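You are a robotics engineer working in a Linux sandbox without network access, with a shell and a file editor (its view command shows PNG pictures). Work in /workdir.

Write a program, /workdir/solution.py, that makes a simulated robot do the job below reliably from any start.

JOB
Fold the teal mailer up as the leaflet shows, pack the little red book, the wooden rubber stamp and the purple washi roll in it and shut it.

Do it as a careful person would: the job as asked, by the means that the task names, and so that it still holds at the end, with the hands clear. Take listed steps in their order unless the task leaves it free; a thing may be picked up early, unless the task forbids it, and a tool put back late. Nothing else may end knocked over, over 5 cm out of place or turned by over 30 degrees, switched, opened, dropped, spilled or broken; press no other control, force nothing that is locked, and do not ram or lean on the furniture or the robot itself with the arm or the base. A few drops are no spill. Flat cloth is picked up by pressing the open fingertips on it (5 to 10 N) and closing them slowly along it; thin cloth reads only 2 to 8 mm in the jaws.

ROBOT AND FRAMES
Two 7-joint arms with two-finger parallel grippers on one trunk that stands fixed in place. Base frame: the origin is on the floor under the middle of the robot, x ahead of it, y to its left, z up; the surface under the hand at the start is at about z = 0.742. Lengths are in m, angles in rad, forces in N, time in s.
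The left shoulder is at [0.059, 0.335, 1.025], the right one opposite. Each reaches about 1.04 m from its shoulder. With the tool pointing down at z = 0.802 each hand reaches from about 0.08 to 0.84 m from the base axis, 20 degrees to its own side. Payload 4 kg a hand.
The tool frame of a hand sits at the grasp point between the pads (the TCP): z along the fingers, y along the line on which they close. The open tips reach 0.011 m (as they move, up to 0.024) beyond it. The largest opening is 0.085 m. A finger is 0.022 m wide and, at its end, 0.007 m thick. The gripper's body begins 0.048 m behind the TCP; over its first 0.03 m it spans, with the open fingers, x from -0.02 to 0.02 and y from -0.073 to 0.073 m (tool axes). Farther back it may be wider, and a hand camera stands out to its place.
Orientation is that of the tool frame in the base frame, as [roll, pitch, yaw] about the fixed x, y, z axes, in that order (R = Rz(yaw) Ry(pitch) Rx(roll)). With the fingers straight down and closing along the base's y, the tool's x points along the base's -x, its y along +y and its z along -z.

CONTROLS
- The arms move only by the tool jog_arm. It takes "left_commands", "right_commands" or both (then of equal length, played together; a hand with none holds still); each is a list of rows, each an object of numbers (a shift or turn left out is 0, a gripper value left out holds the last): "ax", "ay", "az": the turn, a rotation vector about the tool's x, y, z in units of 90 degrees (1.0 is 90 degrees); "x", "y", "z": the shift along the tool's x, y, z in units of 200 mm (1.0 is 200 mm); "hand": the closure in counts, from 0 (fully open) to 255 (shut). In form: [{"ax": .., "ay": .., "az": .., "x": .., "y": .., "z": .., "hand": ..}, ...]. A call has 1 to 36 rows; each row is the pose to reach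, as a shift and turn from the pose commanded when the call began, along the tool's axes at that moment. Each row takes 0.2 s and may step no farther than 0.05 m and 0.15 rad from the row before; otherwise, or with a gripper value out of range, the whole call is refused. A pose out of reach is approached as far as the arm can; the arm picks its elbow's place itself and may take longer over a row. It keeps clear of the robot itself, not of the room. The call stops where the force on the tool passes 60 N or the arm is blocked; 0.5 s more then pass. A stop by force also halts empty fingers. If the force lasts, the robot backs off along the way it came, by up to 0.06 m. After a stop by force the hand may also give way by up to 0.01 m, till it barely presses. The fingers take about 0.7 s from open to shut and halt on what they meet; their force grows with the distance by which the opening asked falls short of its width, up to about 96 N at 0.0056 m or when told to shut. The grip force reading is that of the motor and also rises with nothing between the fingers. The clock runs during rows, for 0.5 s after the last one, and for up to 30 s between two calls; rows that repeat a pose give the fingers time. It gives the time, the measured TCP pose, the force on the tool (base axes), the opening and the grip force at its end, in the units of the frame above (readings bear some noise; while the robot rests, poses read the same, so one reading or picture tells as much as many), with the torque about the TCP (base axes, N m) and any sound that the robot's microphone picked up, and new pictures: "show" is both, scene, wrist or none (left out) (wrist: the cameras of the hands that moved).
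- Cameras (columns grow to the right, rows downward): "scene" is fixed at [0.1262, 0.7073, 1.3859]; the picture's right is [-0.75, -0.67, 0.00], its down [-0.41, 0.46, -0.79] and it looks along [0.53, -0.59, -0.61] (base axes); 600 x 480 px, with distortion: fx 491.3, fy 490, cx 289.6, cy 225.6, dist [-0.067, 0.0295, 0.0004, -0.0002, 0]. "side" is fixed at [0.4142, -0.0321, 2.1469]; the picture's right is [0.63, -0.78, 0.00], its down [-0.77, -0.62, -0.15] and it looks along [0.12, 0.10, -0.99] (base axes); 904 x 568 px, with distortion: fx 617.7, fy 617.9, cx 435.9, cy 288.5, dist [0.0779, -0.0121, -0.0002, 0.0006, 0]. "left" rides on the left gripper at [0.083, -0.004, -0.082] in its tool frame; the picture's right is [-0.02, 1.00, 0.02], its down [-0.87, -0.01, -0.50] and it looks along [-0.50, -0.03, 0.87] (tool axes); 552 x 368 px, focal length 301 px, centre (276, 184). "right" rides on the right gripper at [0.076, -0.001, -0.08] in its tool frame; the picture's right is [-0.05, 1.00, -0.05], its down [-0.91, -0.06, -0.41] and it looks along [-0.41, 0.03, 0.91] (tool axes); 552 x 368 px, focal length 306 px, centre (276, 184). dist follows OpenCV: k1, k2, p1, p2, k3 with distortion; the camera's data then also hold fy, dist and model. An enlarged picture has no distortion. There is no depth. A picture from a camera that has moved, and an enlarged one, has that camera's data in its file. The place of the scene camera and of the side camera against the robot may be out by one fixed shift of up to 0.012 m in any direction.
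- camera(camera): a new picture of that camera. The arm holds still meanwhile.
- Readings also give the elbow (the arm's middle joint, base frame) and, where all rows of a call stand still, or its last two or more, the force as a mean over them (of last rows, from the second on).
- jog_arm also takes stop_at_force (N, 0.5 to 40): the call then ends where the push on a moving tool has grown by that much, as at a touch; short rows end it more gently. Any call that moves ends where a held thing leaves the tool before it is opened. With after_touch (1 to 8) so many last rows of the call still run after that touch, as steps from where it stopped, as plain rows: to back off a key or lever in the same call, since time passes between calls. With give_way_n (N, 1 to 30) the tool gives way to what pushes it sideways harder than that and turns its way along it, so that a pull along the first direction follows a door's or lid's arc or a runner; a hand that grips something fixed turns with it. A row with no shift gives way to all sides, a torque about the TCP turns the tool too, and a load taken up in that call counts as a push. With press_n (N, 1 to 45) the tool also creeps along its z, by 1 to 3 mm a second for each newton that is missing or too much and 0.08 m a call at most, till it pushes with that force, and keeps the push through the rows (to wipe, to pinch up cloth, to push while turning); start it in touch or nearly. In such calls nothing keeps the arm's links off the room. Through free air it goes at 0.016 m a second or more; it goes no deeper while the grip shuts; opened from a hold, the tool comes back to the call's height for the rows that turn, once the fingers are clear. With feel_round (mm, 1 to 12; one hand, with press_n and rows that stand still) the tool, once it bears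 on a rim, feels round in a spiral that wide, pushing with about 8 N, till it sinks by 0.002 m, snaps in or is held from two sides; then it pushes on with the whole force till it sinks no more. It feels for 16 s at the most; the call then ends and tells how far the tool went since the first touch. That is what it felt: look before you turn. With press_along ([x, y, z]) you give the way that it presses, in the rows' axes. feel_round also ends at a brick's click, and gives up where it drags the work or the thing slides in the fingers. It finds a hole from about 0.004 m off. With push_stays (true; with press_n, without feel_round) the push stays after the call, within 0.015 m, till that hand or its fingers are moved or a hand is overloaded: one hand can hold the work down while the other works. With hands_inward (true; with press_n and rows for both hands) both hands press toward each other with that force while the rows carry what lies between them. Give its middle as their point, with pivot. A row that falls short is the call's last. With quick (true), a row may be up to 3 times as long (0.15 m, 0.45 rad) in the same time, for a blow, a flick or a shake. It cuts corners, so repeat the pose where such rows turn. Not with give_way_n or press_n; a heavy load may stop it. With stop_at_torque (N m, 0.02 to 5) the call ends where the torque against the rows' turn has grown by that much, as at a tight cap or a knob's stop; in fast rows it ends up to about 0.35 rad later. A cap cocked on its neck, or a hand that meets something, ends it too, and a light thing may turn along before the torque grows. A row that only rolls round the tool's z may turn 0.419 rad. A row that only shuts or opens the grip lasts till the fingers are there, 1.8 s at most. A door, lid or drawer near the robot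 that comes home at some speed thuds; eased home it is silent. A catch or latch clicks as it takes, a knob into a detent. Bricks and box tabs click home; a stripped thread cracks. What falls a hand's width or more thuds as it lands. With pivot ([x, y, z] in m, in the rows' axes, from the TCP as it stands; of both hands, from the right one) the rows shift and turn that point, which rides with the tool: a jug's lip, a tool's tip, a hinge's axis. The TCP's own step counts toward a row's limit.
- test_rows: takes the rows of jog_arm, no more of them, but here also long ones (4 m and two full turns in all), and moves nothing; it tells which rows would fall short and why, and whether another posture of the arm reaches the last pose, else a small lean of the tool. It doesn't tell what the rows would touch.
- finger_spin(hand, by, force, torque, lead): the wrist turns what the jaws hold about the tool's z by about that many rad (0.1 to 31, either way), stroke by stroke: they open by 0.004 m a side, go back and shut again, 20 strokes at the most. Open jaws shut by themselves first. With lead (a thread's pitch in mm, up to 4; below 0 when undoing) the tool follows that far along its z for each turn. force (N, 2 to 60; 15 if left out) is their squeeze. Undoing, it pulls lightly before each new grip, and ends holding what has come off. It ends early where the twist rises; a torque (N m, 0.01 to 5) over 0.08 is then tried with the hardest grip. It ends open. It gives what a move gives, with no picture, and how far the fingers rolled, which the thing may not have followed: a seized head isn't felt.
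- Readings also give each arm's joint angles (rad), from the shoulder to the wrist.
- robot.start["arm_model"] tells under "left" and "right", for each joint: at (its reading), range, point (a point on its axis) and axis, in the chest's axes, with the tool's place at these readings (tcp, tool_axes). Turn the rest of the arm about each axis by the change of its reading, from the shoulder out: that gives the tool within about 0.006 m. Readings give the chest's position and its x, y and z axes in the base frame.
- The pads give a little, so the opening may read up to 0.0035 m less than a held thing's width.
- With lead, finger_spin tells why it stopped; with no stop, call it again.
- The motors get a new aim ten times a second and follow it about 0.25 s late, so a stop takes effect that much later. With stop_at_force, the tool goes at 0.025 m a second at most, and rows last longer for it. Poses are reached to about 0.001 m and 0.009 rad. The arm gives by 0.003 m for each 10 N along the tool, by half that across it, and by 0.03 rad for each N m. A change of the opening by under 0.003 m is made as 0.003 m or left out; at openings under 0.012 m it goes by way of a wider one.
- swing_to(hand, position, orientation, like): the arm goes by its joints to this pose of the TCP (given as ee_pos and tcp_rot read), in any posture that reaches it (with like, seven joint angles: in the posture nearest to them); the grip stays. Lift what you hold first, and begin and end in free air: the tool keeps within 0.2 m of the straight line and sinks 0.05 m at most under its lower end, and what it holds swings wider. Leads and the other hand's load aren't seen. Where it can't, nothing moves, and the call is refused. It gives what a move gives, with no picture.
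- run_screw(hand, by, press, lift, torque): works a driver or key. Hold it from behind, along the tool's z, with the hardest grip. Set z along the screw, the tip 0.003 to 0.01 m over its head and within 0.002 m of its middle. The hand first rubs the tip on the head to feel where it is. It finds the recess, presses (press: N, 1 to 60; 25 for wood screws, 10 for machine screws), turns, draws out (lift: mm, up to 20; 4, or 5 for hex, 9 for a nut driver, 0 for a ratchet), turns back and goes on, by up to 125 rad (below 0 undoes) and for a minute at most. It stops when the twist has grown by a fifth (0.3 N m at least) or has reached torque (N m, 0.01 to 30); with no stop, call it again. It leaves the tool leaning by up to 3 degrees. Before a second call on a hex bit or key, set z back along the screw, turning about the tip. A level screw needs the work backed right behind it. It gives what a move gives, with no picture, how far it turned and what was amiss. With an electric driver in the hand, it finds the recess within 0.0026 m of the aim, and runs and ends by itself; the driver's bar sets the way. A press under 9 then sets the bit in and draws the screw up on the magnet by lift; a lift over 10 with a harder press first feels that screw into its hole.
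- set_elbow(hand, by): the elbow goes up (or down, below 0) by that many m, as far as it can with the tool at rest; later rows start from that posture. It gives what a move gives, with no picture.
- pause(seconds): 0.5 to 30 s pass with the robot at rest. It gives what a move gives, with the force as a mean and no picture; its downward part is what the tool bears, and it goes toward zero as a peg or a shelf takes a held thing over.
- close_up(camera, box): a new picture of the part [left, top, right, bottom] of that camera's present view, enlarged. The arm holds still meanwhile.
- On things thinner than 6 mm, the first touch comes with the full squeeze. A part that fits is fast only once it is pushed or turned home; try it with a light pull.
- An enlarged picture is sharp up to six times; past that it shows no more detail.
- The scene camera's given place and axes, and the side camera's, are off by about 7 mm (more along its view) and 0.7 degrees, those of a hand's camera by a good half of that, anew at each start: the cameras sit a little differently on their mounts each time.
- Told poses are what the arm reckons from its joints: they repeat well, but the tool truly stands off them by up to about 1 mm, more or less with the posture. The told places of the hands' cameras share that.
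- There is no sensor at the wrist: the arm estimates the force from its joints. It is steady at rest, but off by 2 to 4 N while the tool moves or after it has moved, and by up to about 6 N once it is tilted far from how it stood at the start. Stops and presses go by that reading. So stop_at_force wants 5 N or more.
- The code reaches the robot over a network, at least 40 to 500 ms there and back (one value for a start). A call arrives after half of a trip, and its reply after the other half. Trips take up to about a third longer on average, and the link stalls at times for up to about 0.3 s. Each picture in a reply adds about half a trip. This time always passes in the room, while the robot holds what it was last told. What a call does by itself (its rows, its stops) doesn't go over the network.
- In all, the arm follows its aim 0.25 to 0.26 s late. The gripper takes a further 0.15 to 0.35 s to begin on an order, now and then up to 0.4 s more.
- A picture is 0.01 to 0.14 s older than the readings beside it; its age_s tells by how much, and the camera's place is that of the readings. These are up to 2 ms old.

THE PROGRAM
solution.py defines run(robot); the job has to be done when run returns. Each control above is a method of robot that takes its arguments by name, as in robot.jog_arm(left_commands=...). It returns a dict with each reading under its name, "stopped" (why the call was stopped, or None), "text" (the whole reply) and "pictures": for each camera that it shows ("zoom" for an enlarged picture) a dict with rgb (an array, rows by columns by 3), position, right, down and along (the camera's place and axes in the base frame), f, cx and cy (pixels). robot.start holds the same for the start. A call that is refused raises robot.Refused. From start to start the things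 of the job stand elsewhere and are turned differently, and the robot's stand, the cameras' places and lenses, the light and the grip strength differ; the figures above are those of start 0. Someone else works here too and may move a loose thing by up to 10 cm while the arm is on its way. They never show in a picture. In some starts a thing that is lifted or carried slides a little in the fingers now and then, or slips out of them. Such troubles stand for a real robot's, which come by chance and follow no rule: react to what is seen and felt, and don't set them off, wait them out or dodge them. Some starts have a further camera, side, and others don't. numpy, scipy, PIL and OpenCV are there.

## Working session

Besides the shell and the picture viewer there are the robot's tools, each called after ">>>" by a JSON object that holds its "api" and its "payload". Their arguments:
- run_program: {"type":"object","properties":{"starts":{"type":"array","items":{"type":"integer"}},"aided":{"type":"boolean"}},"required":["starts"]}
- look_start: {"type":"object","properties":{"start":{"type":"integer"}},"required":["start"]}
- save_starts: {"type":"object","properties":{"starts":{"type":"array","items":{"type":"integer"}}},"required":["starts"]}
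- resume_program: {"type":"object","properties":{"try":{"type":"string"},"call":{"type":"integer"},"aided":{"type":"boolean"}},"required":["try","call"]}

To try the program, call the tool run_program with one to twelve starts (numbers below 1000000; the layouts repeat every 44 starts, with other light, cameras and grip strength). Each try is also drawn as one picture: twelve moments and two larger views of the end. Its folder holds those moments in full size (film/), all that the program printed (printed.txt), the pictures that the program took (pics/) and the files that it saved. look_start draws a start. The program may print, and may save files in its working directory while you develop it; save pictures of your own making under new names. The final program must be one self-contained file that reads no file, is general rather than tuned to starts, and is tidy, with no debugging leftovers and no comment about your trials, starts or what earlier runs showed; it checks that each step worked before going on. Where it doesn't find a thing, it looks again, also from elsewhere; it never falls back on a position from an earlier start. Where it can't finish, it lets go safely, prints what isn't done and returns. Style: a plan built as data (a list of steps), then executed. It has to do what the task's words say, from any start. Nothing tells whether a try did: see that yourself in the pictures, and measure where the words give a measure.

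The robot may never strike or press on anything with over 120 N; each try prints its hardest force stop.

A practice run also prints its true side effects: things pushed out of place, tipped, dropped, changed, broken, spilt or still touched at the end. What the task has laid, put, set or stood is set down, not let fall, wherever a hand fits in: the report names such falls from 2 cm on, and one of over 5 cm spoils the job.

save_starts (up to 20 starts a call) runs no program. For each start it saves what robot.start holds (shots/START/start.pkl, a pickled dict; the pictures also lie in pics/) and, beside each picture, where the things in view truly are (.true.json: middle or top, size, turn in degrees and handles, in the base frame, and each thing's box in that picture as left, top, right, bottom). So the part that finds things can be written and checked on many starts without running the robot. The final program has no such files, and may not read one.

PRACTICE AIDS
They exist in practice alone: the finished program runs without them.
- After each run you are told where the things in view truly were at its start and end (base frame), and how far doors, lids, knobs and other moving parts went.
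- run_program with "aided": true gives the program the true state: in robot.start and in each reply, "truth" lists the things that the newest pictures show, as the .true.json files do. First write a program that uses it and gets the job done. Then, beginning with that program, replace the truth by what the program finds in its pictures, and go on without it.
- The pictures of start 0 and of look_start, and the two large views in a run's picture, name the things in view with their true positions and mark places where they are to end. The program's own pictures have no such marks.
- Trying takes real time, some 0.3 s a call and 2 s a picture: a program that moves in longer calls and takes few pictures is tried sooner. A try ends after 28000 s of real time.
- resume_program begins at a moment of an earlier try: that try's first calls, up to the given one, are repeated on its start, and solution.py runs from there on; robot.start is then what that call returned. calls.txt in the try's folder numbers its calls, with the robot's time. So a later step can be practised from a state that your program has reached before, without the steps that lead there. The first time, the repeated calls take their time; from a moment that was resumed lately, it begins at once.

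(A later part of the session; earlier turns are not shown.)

```bash
cd /workdir && cat src/b_see.py
```

```text
# ---------------------------------------------------------------- seeing the mailer

CAMERAS = ("left", "right", "scene", "side")


def unit(vectors):
    return vectors / np.maximum(np.linalg.norm(vectors, axis=-1, keepdims=True), 1e-9)


def ramp(values, low, high):
    return np.clip((values - low) / (high - low), 0, 1)


def teal(colours):
    red, green, blue = np.moveaxis(colours, -1, 0)
    return ramp((np.minimum(green, blue) - red) / (np.maximum(green, blue) + 12), 0.12, 0.26)


class View:
    """A picture, the place that it was taken from, and balls that cover the robot as it stood then."""

    def __init__(self, camera, picture, arms):
        self.camera, self.arms = camera, arms
        self.focal, self.centre = picture["f"], np.array([picture["cx"], picture["cy"]]) - 0.5
        self.told_place = self.place = np.array(picture["position"]) * 1000
        self.told_axes = self.axes = np.array([picture[axis] for axis in ("right", "down", "along")])
        rgb = np.ascontiguousarray(picture["rgb"], np.float32)
        if picture.get("dist") is not None:
            lens, plain = (np.array([[self.focal, 0, self.centre[0]], [0, f, self.centre[1]], [0, 0, 1]]) for f in (picture["fy"], self.focal))
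            rgb = cv2.undistort(rgb, lens, np.array(picture["dist"], float), None, plain)
        self.rgb = cv2.GaussianBlur(rgb, (0, 0), 0.7)
        self.size = np.array(rgb.shape[1::-1])

    def correct(self, error):
        """Allow for the shift and turn by which the camera sits off its told place."""
        self.place = self.told_place + error[:3] @ self.told_axes
        self.axes = turn(error[3:]).T @ self.told_axes

    def pixels(self, points):
        seen = (points - self.place) @ self.axes.T
        return np.where(seen[..., 2:] > 10, self.focal * seen[..., :2] / np.maximum(seen[..., 2:], 10) + self.centre, -99)

    def shows(self, points):
        pixels = self.pixels(points)
        return np.all((pixels > 2) & (pixels < self.size - 3), axis=-1)

    def blocked(self, points):
        """Whether the robot may be in the way of each line of sight."""
        centres, sights = self.arms[:, :3] - self.place, points - self.place
        along = unit(sights) @ centres.T
        abreast = np.clip(along, 0, np.linalg.norm(sights, axis=1, keepdims=True))
        gap = np.sum(centres ** 2, axis=1) - self.arms[:, 3] ** 2
        return np.any((gap > 0) & (gap - 2 * abreast * along + abreast ** 2 < 0), axis=1)

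    def card_evidence(self):
        """Far points all over the picture, and for each how much speaks for card on the way there."""
        pixels = np.stack(np.meshgrid(*[np.arange(8, size - 4, 18) for size in self.size]), axis=-1).reshape(-1, 2)
        points = self.place + 900 * np.column_stack([(pixels - self.centre) / self.focal, np.ones(len(pixels))]) @ self.axes
        evidence = teal(self.colours(points[None])[0]) - 0.5
        return points, evidence * ((evidence > 0) | ~self.blocked(points))

    def colours(self, points):
        """The colours at a two-way array of points."""
        pixels = np.clip(self.pixels(points), -9, 9999).astype(np.float32)
        return cv2.remap(self.rgb, pixels, None, cv2.INTER_LINEAR, borderMode=cv2.BORDER_REPLICATE)


def level_grid(middle, reach, step):
    """Points of a level square; x grows with the column and y with the row."""
    across = np.arange(-reach, reach + step / 2, step)
    return np.asarray(middle, float) + across[None, :, None] * X + across[:, None, None] * Y


def find_blank(view, height):
    """Match the flat blank's outline against the teal on the table. Gives the match, 0 to 1, and the mailer."""
    step, grid = 5.0, level_grid((520, 200, height), 800, 5.0)
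    evidence = ((teal(view.colours(grid)) - 0.3) * view.shows(grid)).astype(np.float32)
    best = 0, None
    for yaw in range(-180, 180, 3):
        shape = np.zeros((141, 141), np.float32)
        for panel in PANELS.values():
            cv2.fillPoly(shape, [np.int32((panel.outline @ turn(Z, yaw)[:2, :2].T / step + 70) * 16)], 1, shift=4)
        pattern = 2 * shape - cv2.dilate(shape, np.ones((13, 13)))
        _, match, _, (column, row) = cv2.minMaxLoc(cv2.filter2D(evidence, -1, pattern / np.abs(pattern).sum() * 2, borderType=cv2.BORDER_CONSTANT))
        if match > best[0]:
            best = match, Mailer(grid[row, column], yaw)
    return best


def trace_blank():
    """Points all round each panel, the way out at each, whether it is on a cut edge, and a map of the flat blank."""
    chart = np.full((1400, 1400), -1, np.int16)
    rims = []
    for index, panel in enumerate(PANELS.values()):
        cv2.fillPoly(chart, [np.int32(np.round(2 * panel.outline + 700))], index)
        sense = np.sign(cv2.contourArea(panel.outline.astype(np.float32), True))
        for a, b in zip(panel.outline, np.roll(panel.outline, -1, axis=0)):
            count = int(np.linalg.norm(b - a) / 4.5)
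            rims += [(index, *(a + (b - a) * (k + 0.5) / count), CARD / 2, *np.cross([*unit(b - a), 0], sense * Z)) for k in range(count)]
    panel, point, out = np.hsplit(np.array(rims), [1, 4])
    column, row = np.int32(2 * (point + 1.5 * out) + 700).T[:2]
    plain = np.abs(point[:, 1]) < 250
    return panel[plain, 0].astype(int), point[plain], out[plain], chart[row, column][plain] < 0, chart


RIM_PANEL, RIM_POINT, RIM_OUT, RIM_CUT, CHART = trace_blank()
CREASES = list(PANELS)


def hangs_on(name, crease):
    return name is not None and (name == crease or hangs_on(PANELS[name].parent, crease))


CARRIES = np.array([[hangs_on(name, crease) for name in PANELS] for crease in PANELS])


class Solid:
    """The mailer's panels, placed in the robot's frame."""

    def __init__(self, mailer):
        placed = mailer.placements().values()
        self.origin = mailer.origin
        self.rotations = np.array([mailer.axes @ rotation for rotation, _ in placed])
        self.shifts = mailer.to_base([shift for _, shift in placed])

    def first_hit(self, eye, points):
        """How far each line of sight runs till it meets card."""
        rays = np.einsum("nj,pjk->pnk", unit(points - eye), self.rotations)
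        starts = np.einsum("pj,pjk->pk", eye - self.shifts, self.rotations)[:, None]
        reach = (CARD / 2 - starts[..., 2]) / np.where(np.abs(rays[..., 2]) < 1e-6, 1e-6, rays[..., 2])
        cells = np.clip(2 * (starts + reach[..., None] * rays) + 700.5, 0, 1399).astype(int)
        hit = (CHART[cells[..., 1], cells[..., 0]] == np.arange(len(PANELS))[:, None]) & (reach > 0)
        return np.where(hit, reach, np.inf).min(axis=0)

    def overlap(self, views, evidence):
        return sum(np.isfinite(self.first_hit(view.place, points)) @ weight for view, (points, weight) in zip(views, evidence))

    def edges(self, view, chosen=slice(None)):
        """Those rim points at which the teal should end in a view: their panels, places and the ways across the edge."""
        panel = RIM_PANEL[chosen]
        rotations = self.rotations[panel]
        points, out = (np.einsum("njk,nk->nj", rotations, flat[chosen]) for flat in (RIM_POINT, RIM_OUT))
        points += self.shifts[panel]
        face = rotations[:, :, 2] * np.sign(np.sum(rotations[:, :, 2] * (view.place - points), axis=1, keepdims=True))
        points += CARD / 2 * face
        distance, ray = np.linalg.norm(points - view.place, axis=1), unit(points - view.place)
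        facing, cut_facing = -np.sum(face * ray, axis=1), -np.sum(out * ray, axis=1)
        across = unit(out * facing[:, None] - face * cut_facing[:, None])
        inside, near, beyond = self.first_hit(view.place, np.vstack([points + by * across for by in (-1.5, 2, 5)])).reshape(3, -1)
        cut_shows = RIM_CUT[chosen] & (CARD * cut_facing > np.maximum(1.5, 2 * distance / view.focal)) & (near > distance) & (beyond > distance - 15)
        good = (view.shows(points + 4 * across) & view.shows(points - 4 * across) & ~view.blocked(points)
                & (facing > 0.15) & (np.hypot(facing, cut_facing) > 0.4) & (distance > 40)
                & (inside > distance - 12) & (cut_shows | np.isinf(near) & np.isinf(beyond)))
        return panel[good], points[good], across[good]

    def leverage(self, view, panel, points, across):
        """How far edge points move across their edges for a change of each entry in the tracker's state."""
        def moment(about):
            return np.radians(np.cross(points - about, across))

        bends = [moment(rotation @ part.hinge + shift) @ rotation @ np.cross(part.out, Z) * carried[panel]
                 for part, rotation, shift, carried in zip(PANELS.values(), self.rotations, self.shifts, CARRIES)]
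        camera = -np.hstack([across @ view.axes.T, moment(view.place) @ view.axes.T])
        return np.column_stack([across, moment(self.origin)[:, 2], *bends, *[camera * (name == view.camera) for name in CAMERAS]])


def edge_offsets(view, points, across, reach):
    """How far out from each point the teal ends in the picture; not a number where it does not end within reach."""
    if not len(points):
        return np.zeros(0)
    along = np.arange(-np.ceil(np.max(reach)) - 3, np.ceil(np.max(reach)) + 3.1, 0.5)
    colours = view.colours(points[:, None] + along[:, None] * across[:, None])
    card, along = teal(colours), along[5:-5]
    drop = np.minimum(card[:, :-10], card[:, 2:-8]) - np.minimum(card[:, 8:-2], card[:, 10:])
    slope = np.linalg.norm(colours[:, 6:-4] - colours[:, 4:-6], axis=2)
    crossing = (card[:, 4:-6] > 0.5) & (card[:, 5:-5] <= 0.5) & (drop > 0.6)
    nearest = along[np.where(crossing, np.abs(along), np.inf).argmin(axis=1)]
    blur = np.maximum(0.7, 1.5 * np.linalg.norm(points - view.place, axis=1, keepdims=True) / view.focal)
    weight = slope ** 3 * np.exp(-0.5 * ((along - nearest[:, None]) / blur) ** 2) + 1e-9
    offsets = weight @ along / weight.sum(axis=1)
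    return np.where(crossing.any(axis=1) & (np.abs(offsets) < reach), offsets, np.nan)


class Tracker:
    """A Kalman filter on the mailer's edges for its place and turn, its creases, and how each camera really sits."""

    BENDS = slice(4, 4 + len(PANELS))

    def __init__(self, mailer):
        self.mailer = mailer
        self.errors = np.zeros((len(CAMERAS), 6))
        on_hand, fixed = [4, 4, 9, 0.45, 0.45, 0.45], [10, 10, 18, 0.8, 0.8, 0.8]
        self.covariance = np.diag(np.square([30, 30, 8, 3] + [0.0] * len(PANELS) + 2 * on_hand + 2 * fixed))

    def state(self):
        return np.r_[self.mailer.origin, self.mailer.yaw, list(self.mailer.bend.values()), self.errors.ravel()]

    def adopt(self, state, views):
        self.mailer.origin, self.mailer.yaw = state[:3].copy(), state[3]
        self.mailer.bend.update(zip(PANELS, state[self.BENDS]))
        self.errors = state[self.BENDS.stop:].reshape(-1, 6)
        for view in views:
            view.correct(self.errors[CAMERAS.index(view.camera)])

    def may_have_slid(self, by):
        self.covariance[:4, :4] += np.diag(np.square([by, by, 0, by / 3]))

    def may_have_bent(self, name, by):
        index = 4 + CREASES.index(name)
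        self.covariance[index] = self.covariance[:, index] = 0
        self.covariance[index, index] = by ** 2

    def firm_rims(self):
        """The rim points that hang on no crease whose angle is still to be found."""
        return ~CARRIES[np.diag(self.covariance)[self.BENDS] > 36].any(axis=0)[RIM_PANEL]

    def felt_table(self, height):
        gain = self.covariance[2] / (self.covariance[2, 2] + 0.1)
        self.adopt(self.state() + gain * (height - self.mailer.origin[2]), [])
        self.covariance -= np.outer(gain, self.covariance[2])

    def search_place(self, views):
        """Find the mailer again, by the area that it covers, after it has slid far."""
        evidence, state = [view.card_evidence() for view in views], self.state()

        def misfit(change):
            self.mailer.origin, self.mailer.yaw = state[:3] + (*change[:2], 0), state[3] + change[2] / 3
            return np.linalg.norm(change) / 10 - Solid(self.mailer).overlap(views, evidence)

        tries = [minimize(misfit, np.zeros(3), method="Nelder-Mead", options=dict(initial_simplex=np.eye(4, 3) * by, xatol=1, fatol=1)) for by in (40, -40)]
        misfit(min(tries, key=lambda found: found.fun).x)
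        self.may_have_slid(10)

    def search_bend(self, views, name):
        """Try a crease at all angles and keep the one that shows best, unless nothing shows at any."""
        self.may_have_bent(name, 3)
        chosen, evidence = CARRIES[CREASES.index(name)][RIM_PANEL] & self.firm_rims(), [view.card_evidence() for view in views]
        expected, scores, overlaps = self.mailer.bend[name], [], []
        angles = np.r_[expected, np.arange(min(-50 if "ear" in name else 0, expected - 25), expected + 25, 2.5)]
        for angle in angles:
            solid = Solid(self.mailer.bent(**{name: angle}))
            offsets = np.concatenate([edge_offsets(view, *solid.edges(view, chosen)[1:], 4) for view in views])
            scores.append(np.sum(np.nan_to_num(1 - (offsets / 3.5) ** 2, nan=-0.3)))
            overlaps.append(solid.overlap(views, evidence))
        surprise = ramp(np.abs(angles - expected), 0, 30)
        merit = scores * (1 - surprise / 2) - 8 * np.sqrt(surprise) + np.minimum(0, np.subtract(overlaps, max(overlaps)) + 8)
        self.mailer.bend[name] = angles[np.argmax(merit)]

    def fit(self, views, tolerances, trial=False):
        """Draw the estimate to the edges in the views. Tells what share of the edges then lies where it should."""
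        prior, chosen = self.state(), self.firm_rims()
        for tolerance in tolerances:
            solid, information, pull, found = Solid(self.mailer), 0 * self.covariance, 0 * prior, []
            for view in views:
                panel, points, across = solid.edges(view, chosen)
                offsets = edge_offsets(view, points, across, 2.5 * tolerance)
                seen = np.isfinite(offsets)
                leverage = solid.leverage(view, panel[seen], points[seen], across[seen])
                weight = 1 / (1 + (offsets[seen] / tolerance) ** 2) ** 2 / (2 + seen.sum() / 40)
                information += leverage.T * weight @ leverage
                pull += leverage.T * weight @ (offsets[seen] + leverage @ (self.state() - prior))
                found.extend(seen)
            covariance = np.linalg.solve(np.eye(len(prior)) + self.covariance @ information, self.covariance)
            self.adopt(prior + covariance @ pull, views)
        if not trial:
            self.covariance = (covariance + covariance.T) / 2
        return (sum(found) + 10) / (len(found) + 10)

    def follow(self, views, worked):
        """Bring the estimate up to date after work on these creases."""
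        for name in worked:
            self.may_have_bent(name, 10)
        before = self.state()
        if self.fit(views, (5, 4, 3, 2), trial=True) < 0.6:
            self.adopt(before, views)
            self.search_place(views)
            before = self.state()
            self.fit(views, (5, 4, 3, 2), trial=True)
        for name in worked:
            self.search_bend(views, name)
            before[4 + CREASES.index(name)] = self.mailer.bend[name]
        self.adopt(before, views)
        return self.fit(views, (5, 4, 3, 2, 1.5, 1, 1))


def arm_shape(hand, pose, elbow):
    """Balls that cover an arm and its hand, as rows of centre and radius."""
    half, end = pose.width / 2, tip_reach(pose.width)
    pairs = [(0, half + 5, end - 7, 15), (0, half + 6, end - 20, 15), (0, half + 7, end - 33, 16), (0, half + 17, end - 46, 24),
             (0, half / 2 + 44, -52, 24), (0, 58, -75, 26), (0, half / 2 + 10, -52, 26), (58, 22, -146, 34)]
    balls = [(x, s * y, z, radius) for x, y, z, radius in pairs for s in (1, -1)]
    balls += [(0, 0, z, 50) for z in range(-100, -340, -35)] + [(83, 0, -92, 28), (-42, 0, -98, 28)]
    balls = [(*(pose.tcp + pose.rotation @ ball[:3]), ball[3]) for ball in np.array(balls)]
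    for joint in (SHOULDER[hand], pose.tcp - WRIST * pose.rotation[:, 2]):
        balls += [(*centre, 56) for centre in np.linspace(joint, elbow, 11)]
    return np.array(balls)


class Eyes:
    """Takes pictures and keeps track of the mailer in them."""

    def __init__(self, robot, hands):
        self.robot, self.hands, self.mailer = robot, hands, hands.mailer
        self.tracker = Tracker(self.mailer)
        self.first = {camera: self.view(camera, picture) for camera, picture in robot.start["pictures"].items() if camera in CAMERAS}

    def arms(self):
        return np.vstack([arm_shape(hand, self.hands.read_pose(hand), np.array(self.hands.reading[hand + "_elbow"]) * 1000) for hand in SIDE])

    def view(self, camera, picture=None):
        view = View(camera, picture or self.robot.camera(camera=camera)["pictures"][camera], self.arms())
        view.correct(self.tracker.errors[CAMERAS.index(camera)])
        return view

    def close_ups(self):
        """An enlarged picture of the mailer from the fixed camera that sees most of it, if one sees enough."""
        solid, seen = Solid(self.mailer), {}
        for camera in self.first.keys() - SIDE.keys():
            view = self.first[camera]
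            view.arms = self.arms()
            view.correct(self.tracker.errors[CAMERAS.index(camera)])
            seen[view] = view.pixels(solid.edges(view)[1])
        view = max(seen, key=lambda view: len(seen[view]))
        if len(seen[view]) < 20:
            return []
        half = view.size * min(0.5, np.max((np.ptp(seen[view], axis=0) / 2 + 25) / view.size))
        middle = np.clip((seen[view].min(axis=0) + seen[view].max(axis=0)) / 2, half, view.size - half)
        box = [int(value) for value in (*(middle - half), *(middle + half))]
        return [self.view(view.camera, self.robot.close_up(camera=view.camera, box=box)["pictures"]["zoom"])]

    def look(self, worked, slid, locked):
        self.tracker.may_have_slid(slid)
        for name in PANELS:
            raised = any(abs(self.mailer.bend[crease]) > 5 for crease in PANELS if hangs_on(name, crease))
            self.tracker.may_have_bent(name, 2.5 if raised and name not in locked else 0)
        return self.tracker.follow(self.close_ups() + [self.view(hand) for hand in SIDE], worked)
```

```bash
cd /workdir && cat src/c_things.py src/e_pack.py
```

```text
# ---------------------------------------------------------------- seeing the things

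Patch = namedtuple("Patch", "oval shift length width tint")
Look = namedtuple("Look", "height patches")
Thing = namedtuple("Thing", "top yaw length width height match face")
LOOKS = {
    "book": Look(16, [Patch(False, 0, 76, 56, (0.68, -0.12, -0.3)), Patch(False, 2.3, 63.5, 48, (0.04, -0.1, 0.55)),
                      Patch(True, 1, 38, 28, (-0.12, 0, 0.05))]),
    "stamp": Look(17, [Patch(False, 0, 48, 42, (0.25, -0.29, 0.1)), Patch(True, 0, 26, 24, (0.14, -0.12, -0.35))]),
    "roll": Look(16, [Patch(True, 0, 48, 48, (0.24, 0.42, -0.15)), Patch(True, 0, 32.7, 32.7, (0.08, 0.08, 0.4)),
                      Patch(True, 0, 28.6, 28.6, (0, 0, -0.45))]),
}
TINT_WEIGHT = np.array([1, 1, 0.5], np.float32)


def tints(colours):
    """Redness, blueness and brightness, on scales on which light and colour cast only add a constant."""
    red, green, blue = np.moveaxis(np.log(colours + 8), -1, 0)
    return np.stack([red - green, blue - green, green], axis=-1) * TINT_WEIGHT


def covers(patch, points):
    half = np.array([patch.length, patch.width]) / 2
    off = np.abs(points[..., :2] - (patch.shift, 0))
    outside = (np.linalg.norm(off / half, axis=-1) - 1) * half.min() if patch.oval else np.max(off - half, axis=-1)
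    return ramp(outside, 1.2, -1.2)[..., None]


def sketch(look, slant=(0, 0, 0)):
    """The tints on and round a thing's top, a pixel to the mm, on a neutral ground and with the side that a slanting view shows."""
    body = look.patches[0]
    points = grid_under(np.zeros((body.width + 9, body.length + 9)))
    side = np.max([covers(body, points + np.multiply(slant, look.height * part)) for part in (0.5, 1)], axis=0)
    picture = side * (*body.tint[:2], body.tint[2] - 0.5)
    for patch in look.patches:
        picture += covers(patch, points) * (patch.tint - picture)
    return (picture * TINT_WEIGHT).astype(np.float32)


def grid_under(picture):
    rows, columns = (np.arange(count) - count // 2 for count in picture.shape[:2])
    return columns[None, :, None] * X + rows[:, None, None] * Y


def fit_thing(view, look, face, top, yaw):
    """Shift, turn and scale a thing's face, or else its sketch, till it matches the view best."""
    body, ray = look.patches[0], (top - view.place) @ turn(Z, yaw)
    picture = sketch(look, ray / -ray[2]) if face is None else face
    points = grid_under(picture)

    def placed(guess):
        return points * guess[3] / body.length @ turn(Z, yaw + guess[2] * (not body.oval)).T + top + (*guess[:2], 0)

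    def standard(tint):
        tint = tint[shown] - tint[shown].mean(axis=0)
        return tint.ravel() / max(np.linalg.norm(tint), 0.06 * np.sqrt(shown.sum()))

    def misfit(guess):
        return np.sum((standard(tints(view.colours(placed(guess)))) - wanted) ** 2) + ((guess[3] / body.length - 1) / 0.25) ** 4

    start = np.array([0, 0, 0, body.length], float)
    shown = view.shows(placed(start))
    if shown.mean() < 0.6:
        return Thing(top, yaw, body.length, body.width, look.height, 0, face)
    wanted = standard(picture)
    best = minimize(misfit, start, method="Nelder-Mead", options=dict(initial_simplex=start + np.eye(5, 4) * 3, xatol=0.2, fatol=1e-3))
    if face is None and shown.all():
        face = cv2.GaussianBlur(tints(view.colours(placed(best.x))), (0, 0), 0.8)[6:-6, 6:-6]
    shift, turned, length = (*best.x[:2], 0), best.x[2] * (not body.oval), best.x[3]
    return Thing(top + shift, yaw + turned, length, length * body.width / body.length, look.height, 1 - best.fun / 2, face)


def match_thing(view, look, face, top, reach):
    body = look.patches[0]
    picture = np.ascontiguousarray((sketch(look) if face is None else face)[::2, ::2])
    grid, hints = level_grid((0, 0, 0), 2 * int(reach / 2 + body.length / 4 + 3), 2.0), []
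    for yaw in [0] if body.oval else range(0, 360, 10):
        points = grid @ turn(Z, yaw).T + top
        seen = tints(view.colours(points))
        match = cv2.matchTemplate(seen, picture, cv2.TM_CCOEFF_NORMED)
        contrast = cv2.matchTemplate(seen, picture, cv2.TM_CCOEFF) / np.sum((picture - picture.mean(axis=(0, 1))) ** 2)
        middles = points[len(picture) // 2:, picture.shape[1] // 2:][:len(match), :match.shape[1]]
        _, best, _, (column, row) = cv2.minMaxLoc(match * ramp(contrast, 0.1, 0.5) * view.shows(middles))
        hints.append((best, yaw, middles[row, column]))
    hints.sort(key=lambda hint: -hint[0])
    return max((fit_thing(view, look, face, middle, yaw) for _, yaw, middle in hints[:5]), key=lambda thing: thing.match)


def find_thing(view, look, face, foot, reach):
    """A thing that stands within reach of a spot, known by its sketch or else by the face that it showed before; or None."""
    thing = match_thing(view, look, None, foot + look.height * Z, reach)
    if thing.match < 0.7 and face is not None:
        again = match_thing(view, look, face, foot + look.height * Z, reach)
        thing = again if again.match > 0.72 else thing
    return thing._replace(face=face if thing.face is None else thing.face) if thing.match > 0.6 else None

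# ---------------------------------------------------------------- packing

TRAY = 6.0
GATE = (-30, -265)
VIEWPOINTS = [(500, -50), (450, -300), (700, -50), (500, 200), (300, -50)]
Berth = namedtuple("Berth", "spot lean tilt give play")
BERTHS = {"book": Berth((4, 12), -5, 0, (-8, 2), 9), "stamp": Berth((-22, -24), 0, 3, (-8, 12), 2), "roll": Berth((28, -29), -11, 8, (-12, 1), 2.5)}


def spot_thing(job, name, view, around, reach):
    """Look for a thing that lies within reach of a place, and note it if it is there."""
    face = job.things[name].face if name in job.things else None
    thing = find_thing(view, LOOKS[name], face, np.array([*around[:2], job.mailer.origin[2] + TRAY]), reach)
    if thing:
        job.things[name] = thing
    return thing is not None


def seek(job, name):
    """Look for a thing from high up, from one place after another."""
    for x, y in VIEWPOINTS:
        travel(job, 290, right=over(job.mailer.from_base((x, y, 0))[:2], stance(90 - job.mailer.yaw), OPEN, 290))
        if spot_thing(job, name, job.eyes.view("right"), (x, y - 100), 250):
            return
    raise Failed(f"the {name} is nowhere to be seen")


def astride_thing(job, name, height, width):
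    """The right hand across a thing, with its camera clear of the lid's wing."""
    thing = job.things[name]
    spot = job.mailer.from_base(thing.top)[:2]
    camera = 70 + wrap(thing.yaw - job.mailer.yaw - 70, 180) if name != "roll" else 150
    now = stance_angles("right", job.hands.asked("right").rotation)[0]
    choices = [c for c in (camera, 45 + wrap(camera + 135)) if spot[1] + 105 * sin(c) < -170 or sin(c) <= 0]
    camera = min(choices, key=lambda c: abs(c - now) > 20)
    return over(spot, turn(Z, camera - 180) @ stance(180, (BERTHS[name].lean, 0)), width, height)


def at_gate(pose, height):
    """The place beside the box where the right hand has room to turn."""
    return over(GATE, pose.rotation, pose.width, height)


def home_in(job, name):
    """Bring the open hand down over a thing, looking at each stage, till it is close above it."""
    hands = job.hands
    height = 40 if np.linalg.norm(job.mailer.from_base(job.things[name].top) - hands.tips("right")) < 50 else 110
    for _ in range(8):
        goal = astride_thing(job, name, height, min(OPEN, job.things[name].width + 20))
        if np.trace(goal.rotation.T @ hands.asked("right").rotation) < 1 + 2 * cos(25):
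            travel(job, max(110, hands.tips("right")[2]), right=at_gate(hands.asked("right"), 110))
            hands.go("right", at_gate(goal, 110))
        travel(job, min(110, hands.tips("right")[2]), right=goal)
        aimed = job.things[name]
        if not spot_thing(job, name, job.eyes.view("right"), aimed.top, 130):
            seek(job, name)
            travel(job, 290, right=at_gate(hands.asked("right"), 110))
        off = np.linalg.norm(job.things[name].top - aimed.top) + abs(wrap(job.things[name].yaw - aimed.yaw, 180))
        if height < 110 and off < 8:
            return
        height = 40 if off < 40 else 110
    raise Failed(f"the hand does not get over the {name}")


def holds(job):
    hands = job.hands
    return hands.width("right") > hands.asked("right").width + 0.5 and hands.reading["right_gripper_force"] > 6


def make_room(job):
    """A finger has come down on a neighbour: ease that aside with the thin end of the finger."""
    hands = job.hands
    eased = hands.shifted("right", 2 * Z)
    hands.go("right", eased, eased, *[eased._replace(width=width) for width in spread(eased.width, min(OPEN, eased.width + 16), 4)], rest=4)
    hands.go("right", hands.shifted("right", 25 * Z))


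def take(job, name):
    """Grip a thing across its width and lift it. Tells whether that worked."""
    hands = job.hands
    home_in(job, name)
    width = job.things[name].width
    hands.go("right", astride_thing(job, name, 32, width + 10), rest=2)
    if not hands.go("right", astride_thing(job, name, TRAY + 4, width + 10), step=5, stop_at_force=8):
        if hands.tips("right")[2] > TRAY + 9:
            make_room(job)
            return False
        hands.go("right", hands.shifted("right", Z))
    for squeeze in (2, 5, 8):
        hands.go("right", hands.shifted("right", width=width - squeeze), rest=6)
        if holds(job) and hands.reading["right_gripper_force"] > 12:
            break
    job.depth = job.mailer.from_base(job.things[name].top)[2] - hands.tips("right")[2]
    hands.go("right", hands.shifted("right", 32 * Z), step=16)
    return holds(job)


def seat_in_hand(job, name):
    """Where the middle of the held thing's top is, from the fingertips; None if it is not there."""
    hands, mailer, known = job.hands, job.mailer, job.things[name]
    view = job.eyes.view("right")
    seen = find_thing(view, LOOKS[name], known.face, mailer.to_base(hands.tips("right") + (job.depth - known.height) * Z), 44)
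    if seen and holds(job):
        return mailer.from_base(view.place + (seen.top - view.place) * known.length / seen.length) - hands.tips("right")


def set_down(job, pose, clearance):
    """Lower the held thing till it touches, and let go."""
    hands = job.hands
    hands.go("right", moved(pose, -4 * Z), step=3, stop_at_force=5)
    hands.go("right", hands.shifted("right", width=min(OPEN, hands.width("right") + clearance)), rest=5)


def put_back(job, name):
    """Lay a thing that sits badly in the fingers where it came from."""
    hands = job.hands
    held = hands.asked("right")
    down = astride_thing(job, name, TRAY + 3, held.width)
    hands.go("right", at_gate(held, 100), at_gate(down, 50), moved(down, 40 * Z), moved(down, 25 * Z), step=25)
    if holds(job):
        set_down(job, down, 10)
    hands.go("right", hands.shifted("right", 50 * Z))


def pack(job, name):
    hands, berth = job.hands, BERTHS[name]
    for _ in range(5):
        if not take(job, name):
            continue
        held = hands.asked("right")
        down = over(berth.spot, turn(X, -berth.tilt) @ stance(180, (berth.lean, 0)), held.width, CARD + 3)
        above = moved(down, (min(0, -15 - berth.spot[0]), 0, 95))
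        if not (hands.go("right", at_gate(held, 42), at_gate(down, 42), step=25) and holds(job)):
            continue
        hands.go("right", moved(above, -180 * Y), above, step=25)
        seat = seat_in_hand(job, name)
        if seat is None or abs(seat[0] + np.clip(-seat[0], *berth.give)) > berth.play:
            put_back(job, name)
            continue
        down = moved(down, np.clip(-seat[0], *berth.give) * X)
        hands.go("right", moved(down, 78 * Z), moved(down, 14 * Z), step=25)
        set_down(job, down, 5)
        if name == "book":
            push_book_aside(job, job.things[name], tips_of(down)[0] + seat[0])
        above = above._replace(width=hands.asked("right").width)
        hands.go("right", hands.shifted("right", 60 * Z), above, step=25)
        job.look()
        hands.go("right", at_gate(above, 110))
        return
    raise Failed(f"the {name} could not be carried to the box")


def push_book_aside(job, book, x):
    """The open hand fits only in the middle of the box, so the book is slid to the left wall."""
    hands, rotation, x = job.hands, stance(180, (-5, 0)), np.clip(x, -4, 6)
    stop = tips_at((0, 105, 25), stance(12, (0, 54)))
    hands.go("left", moved(stop, (0, 60, 90)), moved(stop, 30 * Y), stop)
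    behind = over((x, BERTHS["book"].spot[1] - book.width / 2 - BACKING - 3), rotation, 0, CARD + 8)
    ahead = over((x, 13 - BACKING), rotation, 0, CARD + 8)
    hands.go("right", hands.shifted("right", 25 * Z), hands.shifted("right", 30 * Z), hands.shifted("right", 30 * Z, 0), rest=5)
    hands.go("right", moved(behind, 18 * Z), behind, ahead, moved(ahead, -8 * Y), step=8)
    hands.go("left", moved(stop, (0, 80, 60)))
```

```bash
cd /workdir && cat src/z_plan.py dev/harness.py dev/b2
```

```text
# ---------------------------------------------------------------- the plan

TABLE = 742.0
USUAL_JOINTS = (-0.3, 0.5, -0.8, 1.5, 0.4, 1.4, 2.5)


class Job:
    """The robot and all that it knows of the work."""

    def __init__(self, robot):
        self.robot = robot
        self.mailer = Mailer((0, 0, TABLE))
        self.hands = Hands(robot, self.mailer)
        self.eyes = Eyes(robot, self.hands)
        self.things, self.tray, self.depth = {}, None, 0.0
        self.holder, self.locked = None, set()

    def lock(self, bends):
        """These creases are now held at these angles."""
        self.mailer.bend.update(bends)
        self.locked |= bends.keys()

    def look(self, *worked, slid=None):
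        return self.eyes.look(worked, slid or (1.5 if self.holder else 4), self.locked)

    def stands(self, name, least, most):
        self.look(name)
        return least <= self.mailer.bend[name] <= most

    def check(self, name, least, most):
        if not self.stands(name, least, most):
            raise Failed(f"the {name} panel stands at {self.mailer.bend[name]:.0f} degrees")


def stand_ready(job):
    """Bring an arm that starts in an odd posture to the usual one."""
    hands = job.hands
    for hand in SIDE:
        if np.abs(np.subtract(hands.reading[hand + "_joint angles"], USUAL_JOINTS)).max() > 1.4:
            hands.swing(hand, hands.asked(hand)._replace(rotation=stance(0)), USUAL_JOINTS[:6] + (-0.5,))


def find_mailer(job):
    """Find the flat blank in the first pictures, or else with the left hand's camera from above."""
    mailer, tracker, views = job.mailer, job.eyes.tracker, list(job.eyes.first.values())
    for viewpoint in [(560, 280), (560, 100), None]:
        match, found, view = max(((*find_blank(view, TABLE), view) for view in views), key=lambda result: result[0])
        if match > 0.55:
            break
        if viewpoint is None:
            raise Failed("the blank is nowhere to be seen")
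        travel(job, 330, left=over(viewpoint, stance(0), OPEN, 330))
        views = [job.eyes.view("left"), job.eyes.view("scene")]
    mailer.origin, mailer.yaw = found.origin, found.yaw
    tracker.fit([view], (6, 4, 3, 2, 1.5))
    tracker.fit([other for other in views if other is not view], (14, 12, 9, 6, 4, 3, 2, 1.5))


def find_things(job):
    for name in LOOKS:
        if not spot_thing(job, name, job.eyes.first["right"], (520, -170), 280):
            seek(job, name)
    job.tray = np.mean([thing.top for thing in job.things.values()], axis=0)


def survey(job):
    """See the blank from two sides with each hand, which shows how the cameras sit, and feel the table's height."""
    hands, mailer = job.hands, job.mailer
    for x, camera, height in [(-30, 140, 190), (60, -20, 90)]:
        places = {hand: over((x, 145 * s - 40), stance(-s * camera - mailer.yaw), OPEN, height) for hand, s in SIDE.items()}
        travel(job, height, **{hand: hands.within_reach(hand, place) for hand, place in places.items()})
        if job.look(slid=0.1) < 0.7:
            raise Failed("the blank does not look as it should")
    hands.go_together({hand: [over((35 * s, 120 * s - 50), places[hand].rotation, 0, height) for height in (50, 16)] for hand, s in SIDE.items()}, step=25, rest=3)
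    hands.go_together({hand: [hands.shifted(hand, -17 * Z)] for hand in SIDE}, step=4)
    for hand in SIDE:
        press(job, hand, 13)
    felt = np.mean([hands.tips(hand)[2] for hand in SIDE]) - CARD
    hands.go_together({hand: [hands.shifted(hand, 60 * Z)] for hand in SIDE}, step=20)
    job.eyes.tracker.felt_table(mailer.origin[2] + felt)


Step = namedtuple("Step", "what action arguments", defaults=[()])

PLAN = [
    Step("bring the arms to their usual posture", stand_ready),
    Step("find the blank", find_mailer),
    Step("find the things to pack", find_things),
    Step("measure where the blank lies", survey),
    Step("turn the blank to face the robot", square_up),
    Step("raise the front wall", raise_front),
    Step("raise the back wall", raise_back),
    Step("crease the back wall", overfold_back),
    Step("take hold of the front wall", hold_front_wall, ["right"]),
    Step("draw the mailer out", slide_mailer, [500, 230, 10, 365]),
    Step("fold the left ears in", fold_ears, ["left"]),
    Step("change hands", hold_front_wall, ["left"]),
    Step("fold the right ears in", fold_ears, ["right"]),
    Step("set the back wall upright", square_back_wall, ["right"]),
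    Step("raise the right outer wall", raise_side, ["right"]),
    Step("roll the right inner wall in", roll_side, ["right"]),
    Step("change hands", hold_front_wall, ["right"]),
    Step("raise the left outer wall", raise_side, ["left"]),
    Step("roll the left inner wall in", roll_side, ["left"]),
    Step("draw the box to the tray", slide_mailer, [490, 200, 0, 295]),
    Step("let go of the front wall", leave_front_wall),
    Step("pack the book", pack, ["book"]),
    Step("pack the stamp", pack, ["stamp"]),
    Step("pack the washi roll", pack, ["roll"]),
    Step("take hold of the lid", hold_flap, ["left"]),
    Step("fold the right wing in", fold_wing, ["right"]),
    Step("change hands", hold_flap, ["right"]),
    Step("fold the left wing in", fold_wing, ["left"]),
    Step("fold the tuck flap in", fold_flap),
    Step("tuck the flap in", tuck_flap_in),
    Step("press the lid home", press_lid_home),
]

# ================= dev harness
from scipy.optimize import least_squares
import pickle, base64, inspect, traceback, time
np.set_printoptions(precision=1, suppress=True, linewidth=200)
LOG = None; SHOWN={}
def log(*a):
    if LOG: print(*a, file=LOG, flush=True)
    else: print(*a)
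def short(n): return ''.join(w[0] for w in n.split()) if ' ' in n else n
TRUE = {'front':'front wall','back':'back wall','lid':'lid','flap':'tuck flap'}
for s_ in SIDE:
    TRUE.update({s_+' front ear':s_+' front ear',s_+' back ear':s_+' back ear',s_+' outer':s_+' outer wall',s_+' top':s_+' wall top',s_+' inner':s_+' inner wall',s_+' wing':s_+' lid wing'})
def fmt(v,p=1): return '('+' '.join(f'{x:.{p}f}' for x in v)+')'
class Spy:
    def __init__(s, robot, calls=0):
        s.robot=robot; s.calls=calls; s.start=robot.start; s.Refused=robot.Refused; s.job=None; s.T={}; s.note(robot.start)
    def note(s,r):
        for t in r.get('truth') or []: s.T[t['name'].replace('teal mailer ','')]=t
    def __getattr__(s,name):
        def call(**kw):
            r=getattr(s.robot,name)(**kw); s.calls+=1
            if name not in ('camera','close_up'): s.T={}
            s.note(r)
            if 'left_ee_pos' in r and s.job:
                H=s.job.hands; old=H.reading; H.reading=r; out=[]
                who=[f for f in inspect.stack(0)[1:6] if f.function not in ('go','go_together','call','send','swing')][0]
                for h in SIDE:
                    if h+'_commands' in kw or kw.get('hand')==h:
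                        e=''
                        if h+'_commands' in kw:
                            c=kw[h+'_commands'][-1]; a=H.aim[h]; p=a.tcp+a.rotation@np.array([c['x'],c['y'],c['z']])*200
                            e=' e'+fmt((H.read_pose(h).tcp-p)@s.job.mailer.axes)
                        out.append(f"{h[0].upper()}{fmt(H.tips(h))}{e} F{fmt(H.force(h),0)} w{H.width(h):.1f}"+(f" g{r[h+'_gripper_force']:.0f}" if r[h+'_gripper_force']>2 and H.width(h)>.5 else '')+(' T'+fmt(np.array(r[h+'_wrist_torque'])@s.job.mailer.axes) if np.linalg.norm(r[h+'_wrist_torque'])>.9 else '')+(' J'+fmt(r[h+'_joint angles']) if r['stopped'] or 'approached as' in r['text'] else ''))
                    elif np.linalg.norm(H.force(h))>7: out.append(f"{h[0]}F{fmt(H.force(h),0)}")
                H.reading=old
                log(f"{s.calls} {r['clock']:.0f}s {who.function}",*out)
                for l in r['text'].split('\n'):
                    if not l.startswith(('clock','left_','right_','chest')) and 'joints allow' not in l: log('   !',l[:200].split('; the commanded')[0])
            return r
        return call
def true_pose(T,m):
    ref={'back wall':(59,0),'front wall':(-59,0),'left outer wall':(0,98.2),'right outer wall':(0,-98.2)}
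    pairs=[(v,np.array(T[n]['pivot'][:2])*1000) for n,v in ref.items() if n in T]
    if 'teal mailer' not in T: return None
    c=np.array(T['teal mailer']['centre'][:2])*1000; y=T['teal mailer']['yaw']+90; pairs.append(((0,0),c))
    def res(p): return np.r_[np.concatenate([p[:2]+turn(Z,p[2])[:2,:2]@v-w for v,w in pairs]),wrap(p[2]-y)]
    return least_squares(res,[*c,wrap(y)]).x
NAMES={'book':'little red book','stamp':'wooden rubber stamp','roll':'purple washi roll'}
def pack_view(v): return {**v.__dict__,'rgb':cv2.imencode('.jpg',v.rgb.round().astype(np.uint8),[cv2.IMWRITE_JPEG_QUALITY,98,cv2.IMWRITE_JPEG_SAMPLING_FACTOR,cv2.IMWRITE_JPEG_SAMPLING_FACTOR_444])[1]}
JOB=[]; _follow=Tracker.follow; _find=find_thing; _seat=seat_in_hand; _place=Tracker.search_place
def truth_of(job):
    T=job.robot.T; p=true_pose(T,job.mailer)
    if p is None: return None
    m=job.mailer.bent(**{n:T[t]['now'] for n,t in TRUE.items() if t in T}); m.origin=np.array([*p[:2],job.true_z]); m.yaw=p[2]; return m
def follow(K,views,worked):
    if not JOB: return _follow(K,views,worked)
    job=JOB[0]; R=job.robot; m=job.mailer; t=truth_of(job); T=R.T; b=m.bent(); t0=time.process_time()
    pickle.dump(dict(state=K.state(),cov=K.covariance,views=[pack_view(v) for v in views],worked=worked,truth=t and t.__dict__),open(f'look_{R.calls:03d}.pkl','wb'))
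    share=_follow(K,views,worked); o=[f"{R.calls}   LOOK moved{fmt([*b.from_base(m.origin)[:2],m.yaw-b.yaw],0)} {share:.2f}"]
    if t:
        e=[*t.from_base(m.origin)[:2],m.yaw-t.yaw]
        if np.abs(e).max()>1.2: o.append('ERR'+fmt(e))
        if abs(m.origin[2]-SHOWN.get('z',0))>.4: SHOWN['z']=m.origin[2]; o.append(f'zerr{m.origin[2]-t.origin[2]:.1f}')
        if T['teal mailer']['tilt']>1: o.append(f"tilt {T['teal mailer']['tilt']}")
    for n in TRUE:
        e=m.bend[n]-t.bend[n] if t else 0
        if abs(m.bend[n]-SHOWN.get(n,0))>3 or abs(e-SHOWN.get(n+'e',0))>4: SHOWN.update({n:m.bend[n],n+'e':e}); o.append(f"{short(n)}={m.bend[n]:.0f}"+(f'[{t.bend[n]:.0f}]' if abs(e)>2.5 else ''))
    for k,n in NAMES.items():
        if t and n in T:
            c=t.from_base(np.array(T[n]['centre'])*1000)
            if abs(c[1])<100 and np.linalg.norm(c-SHOWN.get(k,0))>3: SHOWN[k]=c; o.append(k+fmt([*c,wrap(T[n]['yaw']-t.yaw,180)],0))
    if time.process_time()-t0>3: o.append(f'cpu{time.process_time()-t0:.0f}')
    log(*o); return share
def search_place(K,views): log('   LOST'); _place(K,views)
Tracker.follow=follow; Tracker.search_place=search_place
def find_thing(view,look,face,foot,reach):
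    f=_find(view,look,face,foot,reach)
    if JOB:
        job=JOB[0]; R=job.robot; k=[k for k in LOOKS if LOOKS[k] is look][0]; t=R.T.get(NAMES[k])
        pickle.dump(dict(view=pack_view(view),name=k,foot=foot,reach=reach,truth=t),open(f'find_{R.calls:03d}_{k}.pkl','wb'))
        if not f: log(f"{R.calls}   FIND {k} NONE",t and fmt([*job.mailer.from_base(np.array(t['centre'])*1000),t['tilt']],0)); return f
        log(f"{R.calls}   FIND {k} {f.match:.2f} {fmt([*job.mailer.from_base(f.top),wrap(f.yaw-job.mailer.yaw,180)],0)} w{f.width:.1f}",*(['ERR'+fmt([*(f.top-np.array([*t['centre'][:2],t['foot_top_z'][1]])*1000)@job.mailer.axes,wrap(f.yaw-t['yaw'],180)*(k!='roll'),f.width-t['size'][1]*1000],0),f"tilt{t['tilt']}"*(t['tilt']>1)] if t else []))
    return f
def seat_in_hand(job,name):
    s=_seat(job,name); t=JOB and job.robot.T.get(NAMES[name])
    log('   SEAT',s is not None and fmt(s),t and fmt(job.mailer.from_base(np.array([*t['centre'][:2],t['foot_top_z'][1]])*1000)-job.hands.tips('right'))); return s
class DryJob(Job):
    def look(job,*a,**k): return 1
    def stands(job,*a,**k): return True
DRY_SKIP=('find_mailer','square_up','find_things')
def dump_state(job):
    H=job.hands; K=job.eyes.tracker
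    return dict(calls=job.robot.calls,mailer=job.mailer.__dict__,aim={h:tuple(p) for h,p in H.aim.items()},reading={k:v for k,v in H.reading.items() if k not in('pictures','truth')},
        errors=K.errors,cov=K.covariance,first={c:{**v.__dict__,'rgb':None} for c,v in job.eyes.first.items()},things={k:tuple(t) for k,t in job.things.items()},
        extra={k:v for k,v in job.__dict__.items() if k not in ('robot','mailer','hands','eyes','things')})
def run(robot):
    global LOG
    LOG=open('log.txt','w'); st=pickle.loads(base64.b64decode(DEV_STATE)) if DEV_STATE else None
    spy=Spy(robot,st['calls'] if st else 0)
    spy.start={**st['reading'],'pictures':{}} if st else {**robot.start,'pictures':{c:p for c,p in robot.start['pictures'].items() if c!='side' or DEV_SIDE}}
    job=Job(spy); spy.job=job; JOB.append(job)
    if st:
        job.mailer.__dict__.update(st['mailer']); job.hands.aim={h:Pose(*p) for h,p in st['aim'].items()}; job.__dict__.update(st['extra']); job.things={k:Thing(*t) for k,t in st['things'].items()}
        job.eyes.tracker.errors=st['errors']; job.eyes.tracker.covariance=st['cov']
        for c,d in st['first'].items(): job.eyes.first[c]=v=View.__new__(View); v.__dict__.update(d)
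    elif 'teal mailer' in spy.T: T=spy.T; job.true_z=(sum(T['teal mailer']['foot_top_z'])+T['teal mailer']['centre'][2])/3*1000-1.5
    try:
        for i in range(DEV_FIRST,len(PLAN)+1):
            pickle.dump(dump_state(job),open(f'state_{i:02d}.pkl','wb'))
            if i>DEV_LAST or i==len(PLAN): break
            log(f'== {i} {PLAN[i].what}'); PLAN[i].action(job,*PLAN[i].arguments)
    except Exception as e: log(traceback.format_exc()[-(200 if isinstance(e,Failed) else 900):]); print('EXC',i,e)
#!/usr/bin/env python3
# dev/b2 [last] | dev/b2 RUN first [last]
import sys,glob,base64,pickle,py_compile,os
os.chdir('/workdir'); a=sys.argv[1:]; state=''; first=0; last=99
if len(a)==1: last=int(a[0])
if len(a)>=2:
    r=a[0].split(':'); d=glob.glob(f'runs/{int(r[0]):03d}_start'+(r[1] if len(r)>1 else '*'))[0]; first=int(a[1]); last=int(a[2]) if len(a)>2 else 99
    raw=open(glob.glob(f'{d}/**/state_{first:02d}.pkl',recursive=True)[0],'rb').read(); state=base64.b64encode(raw).decode()
    print('resume',os.path.basename(d),'call',pickle.loads(raw)['calls'])
s='\n'.join(open(f).read().rstrip('\n')+'\n' for f in sorted(glob.glob('src/*.py')))
open('solution.py','w').write(s+f'\nDEV_STATE={state!r}\nDEV_FIRST={first}\nDEV_LAST={last}\nDEV_SIDE={"SIDE" in os.environ}\n'+open('dev/harness.py').read()); py_compile.compile('solution.py',doraise=True)
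```

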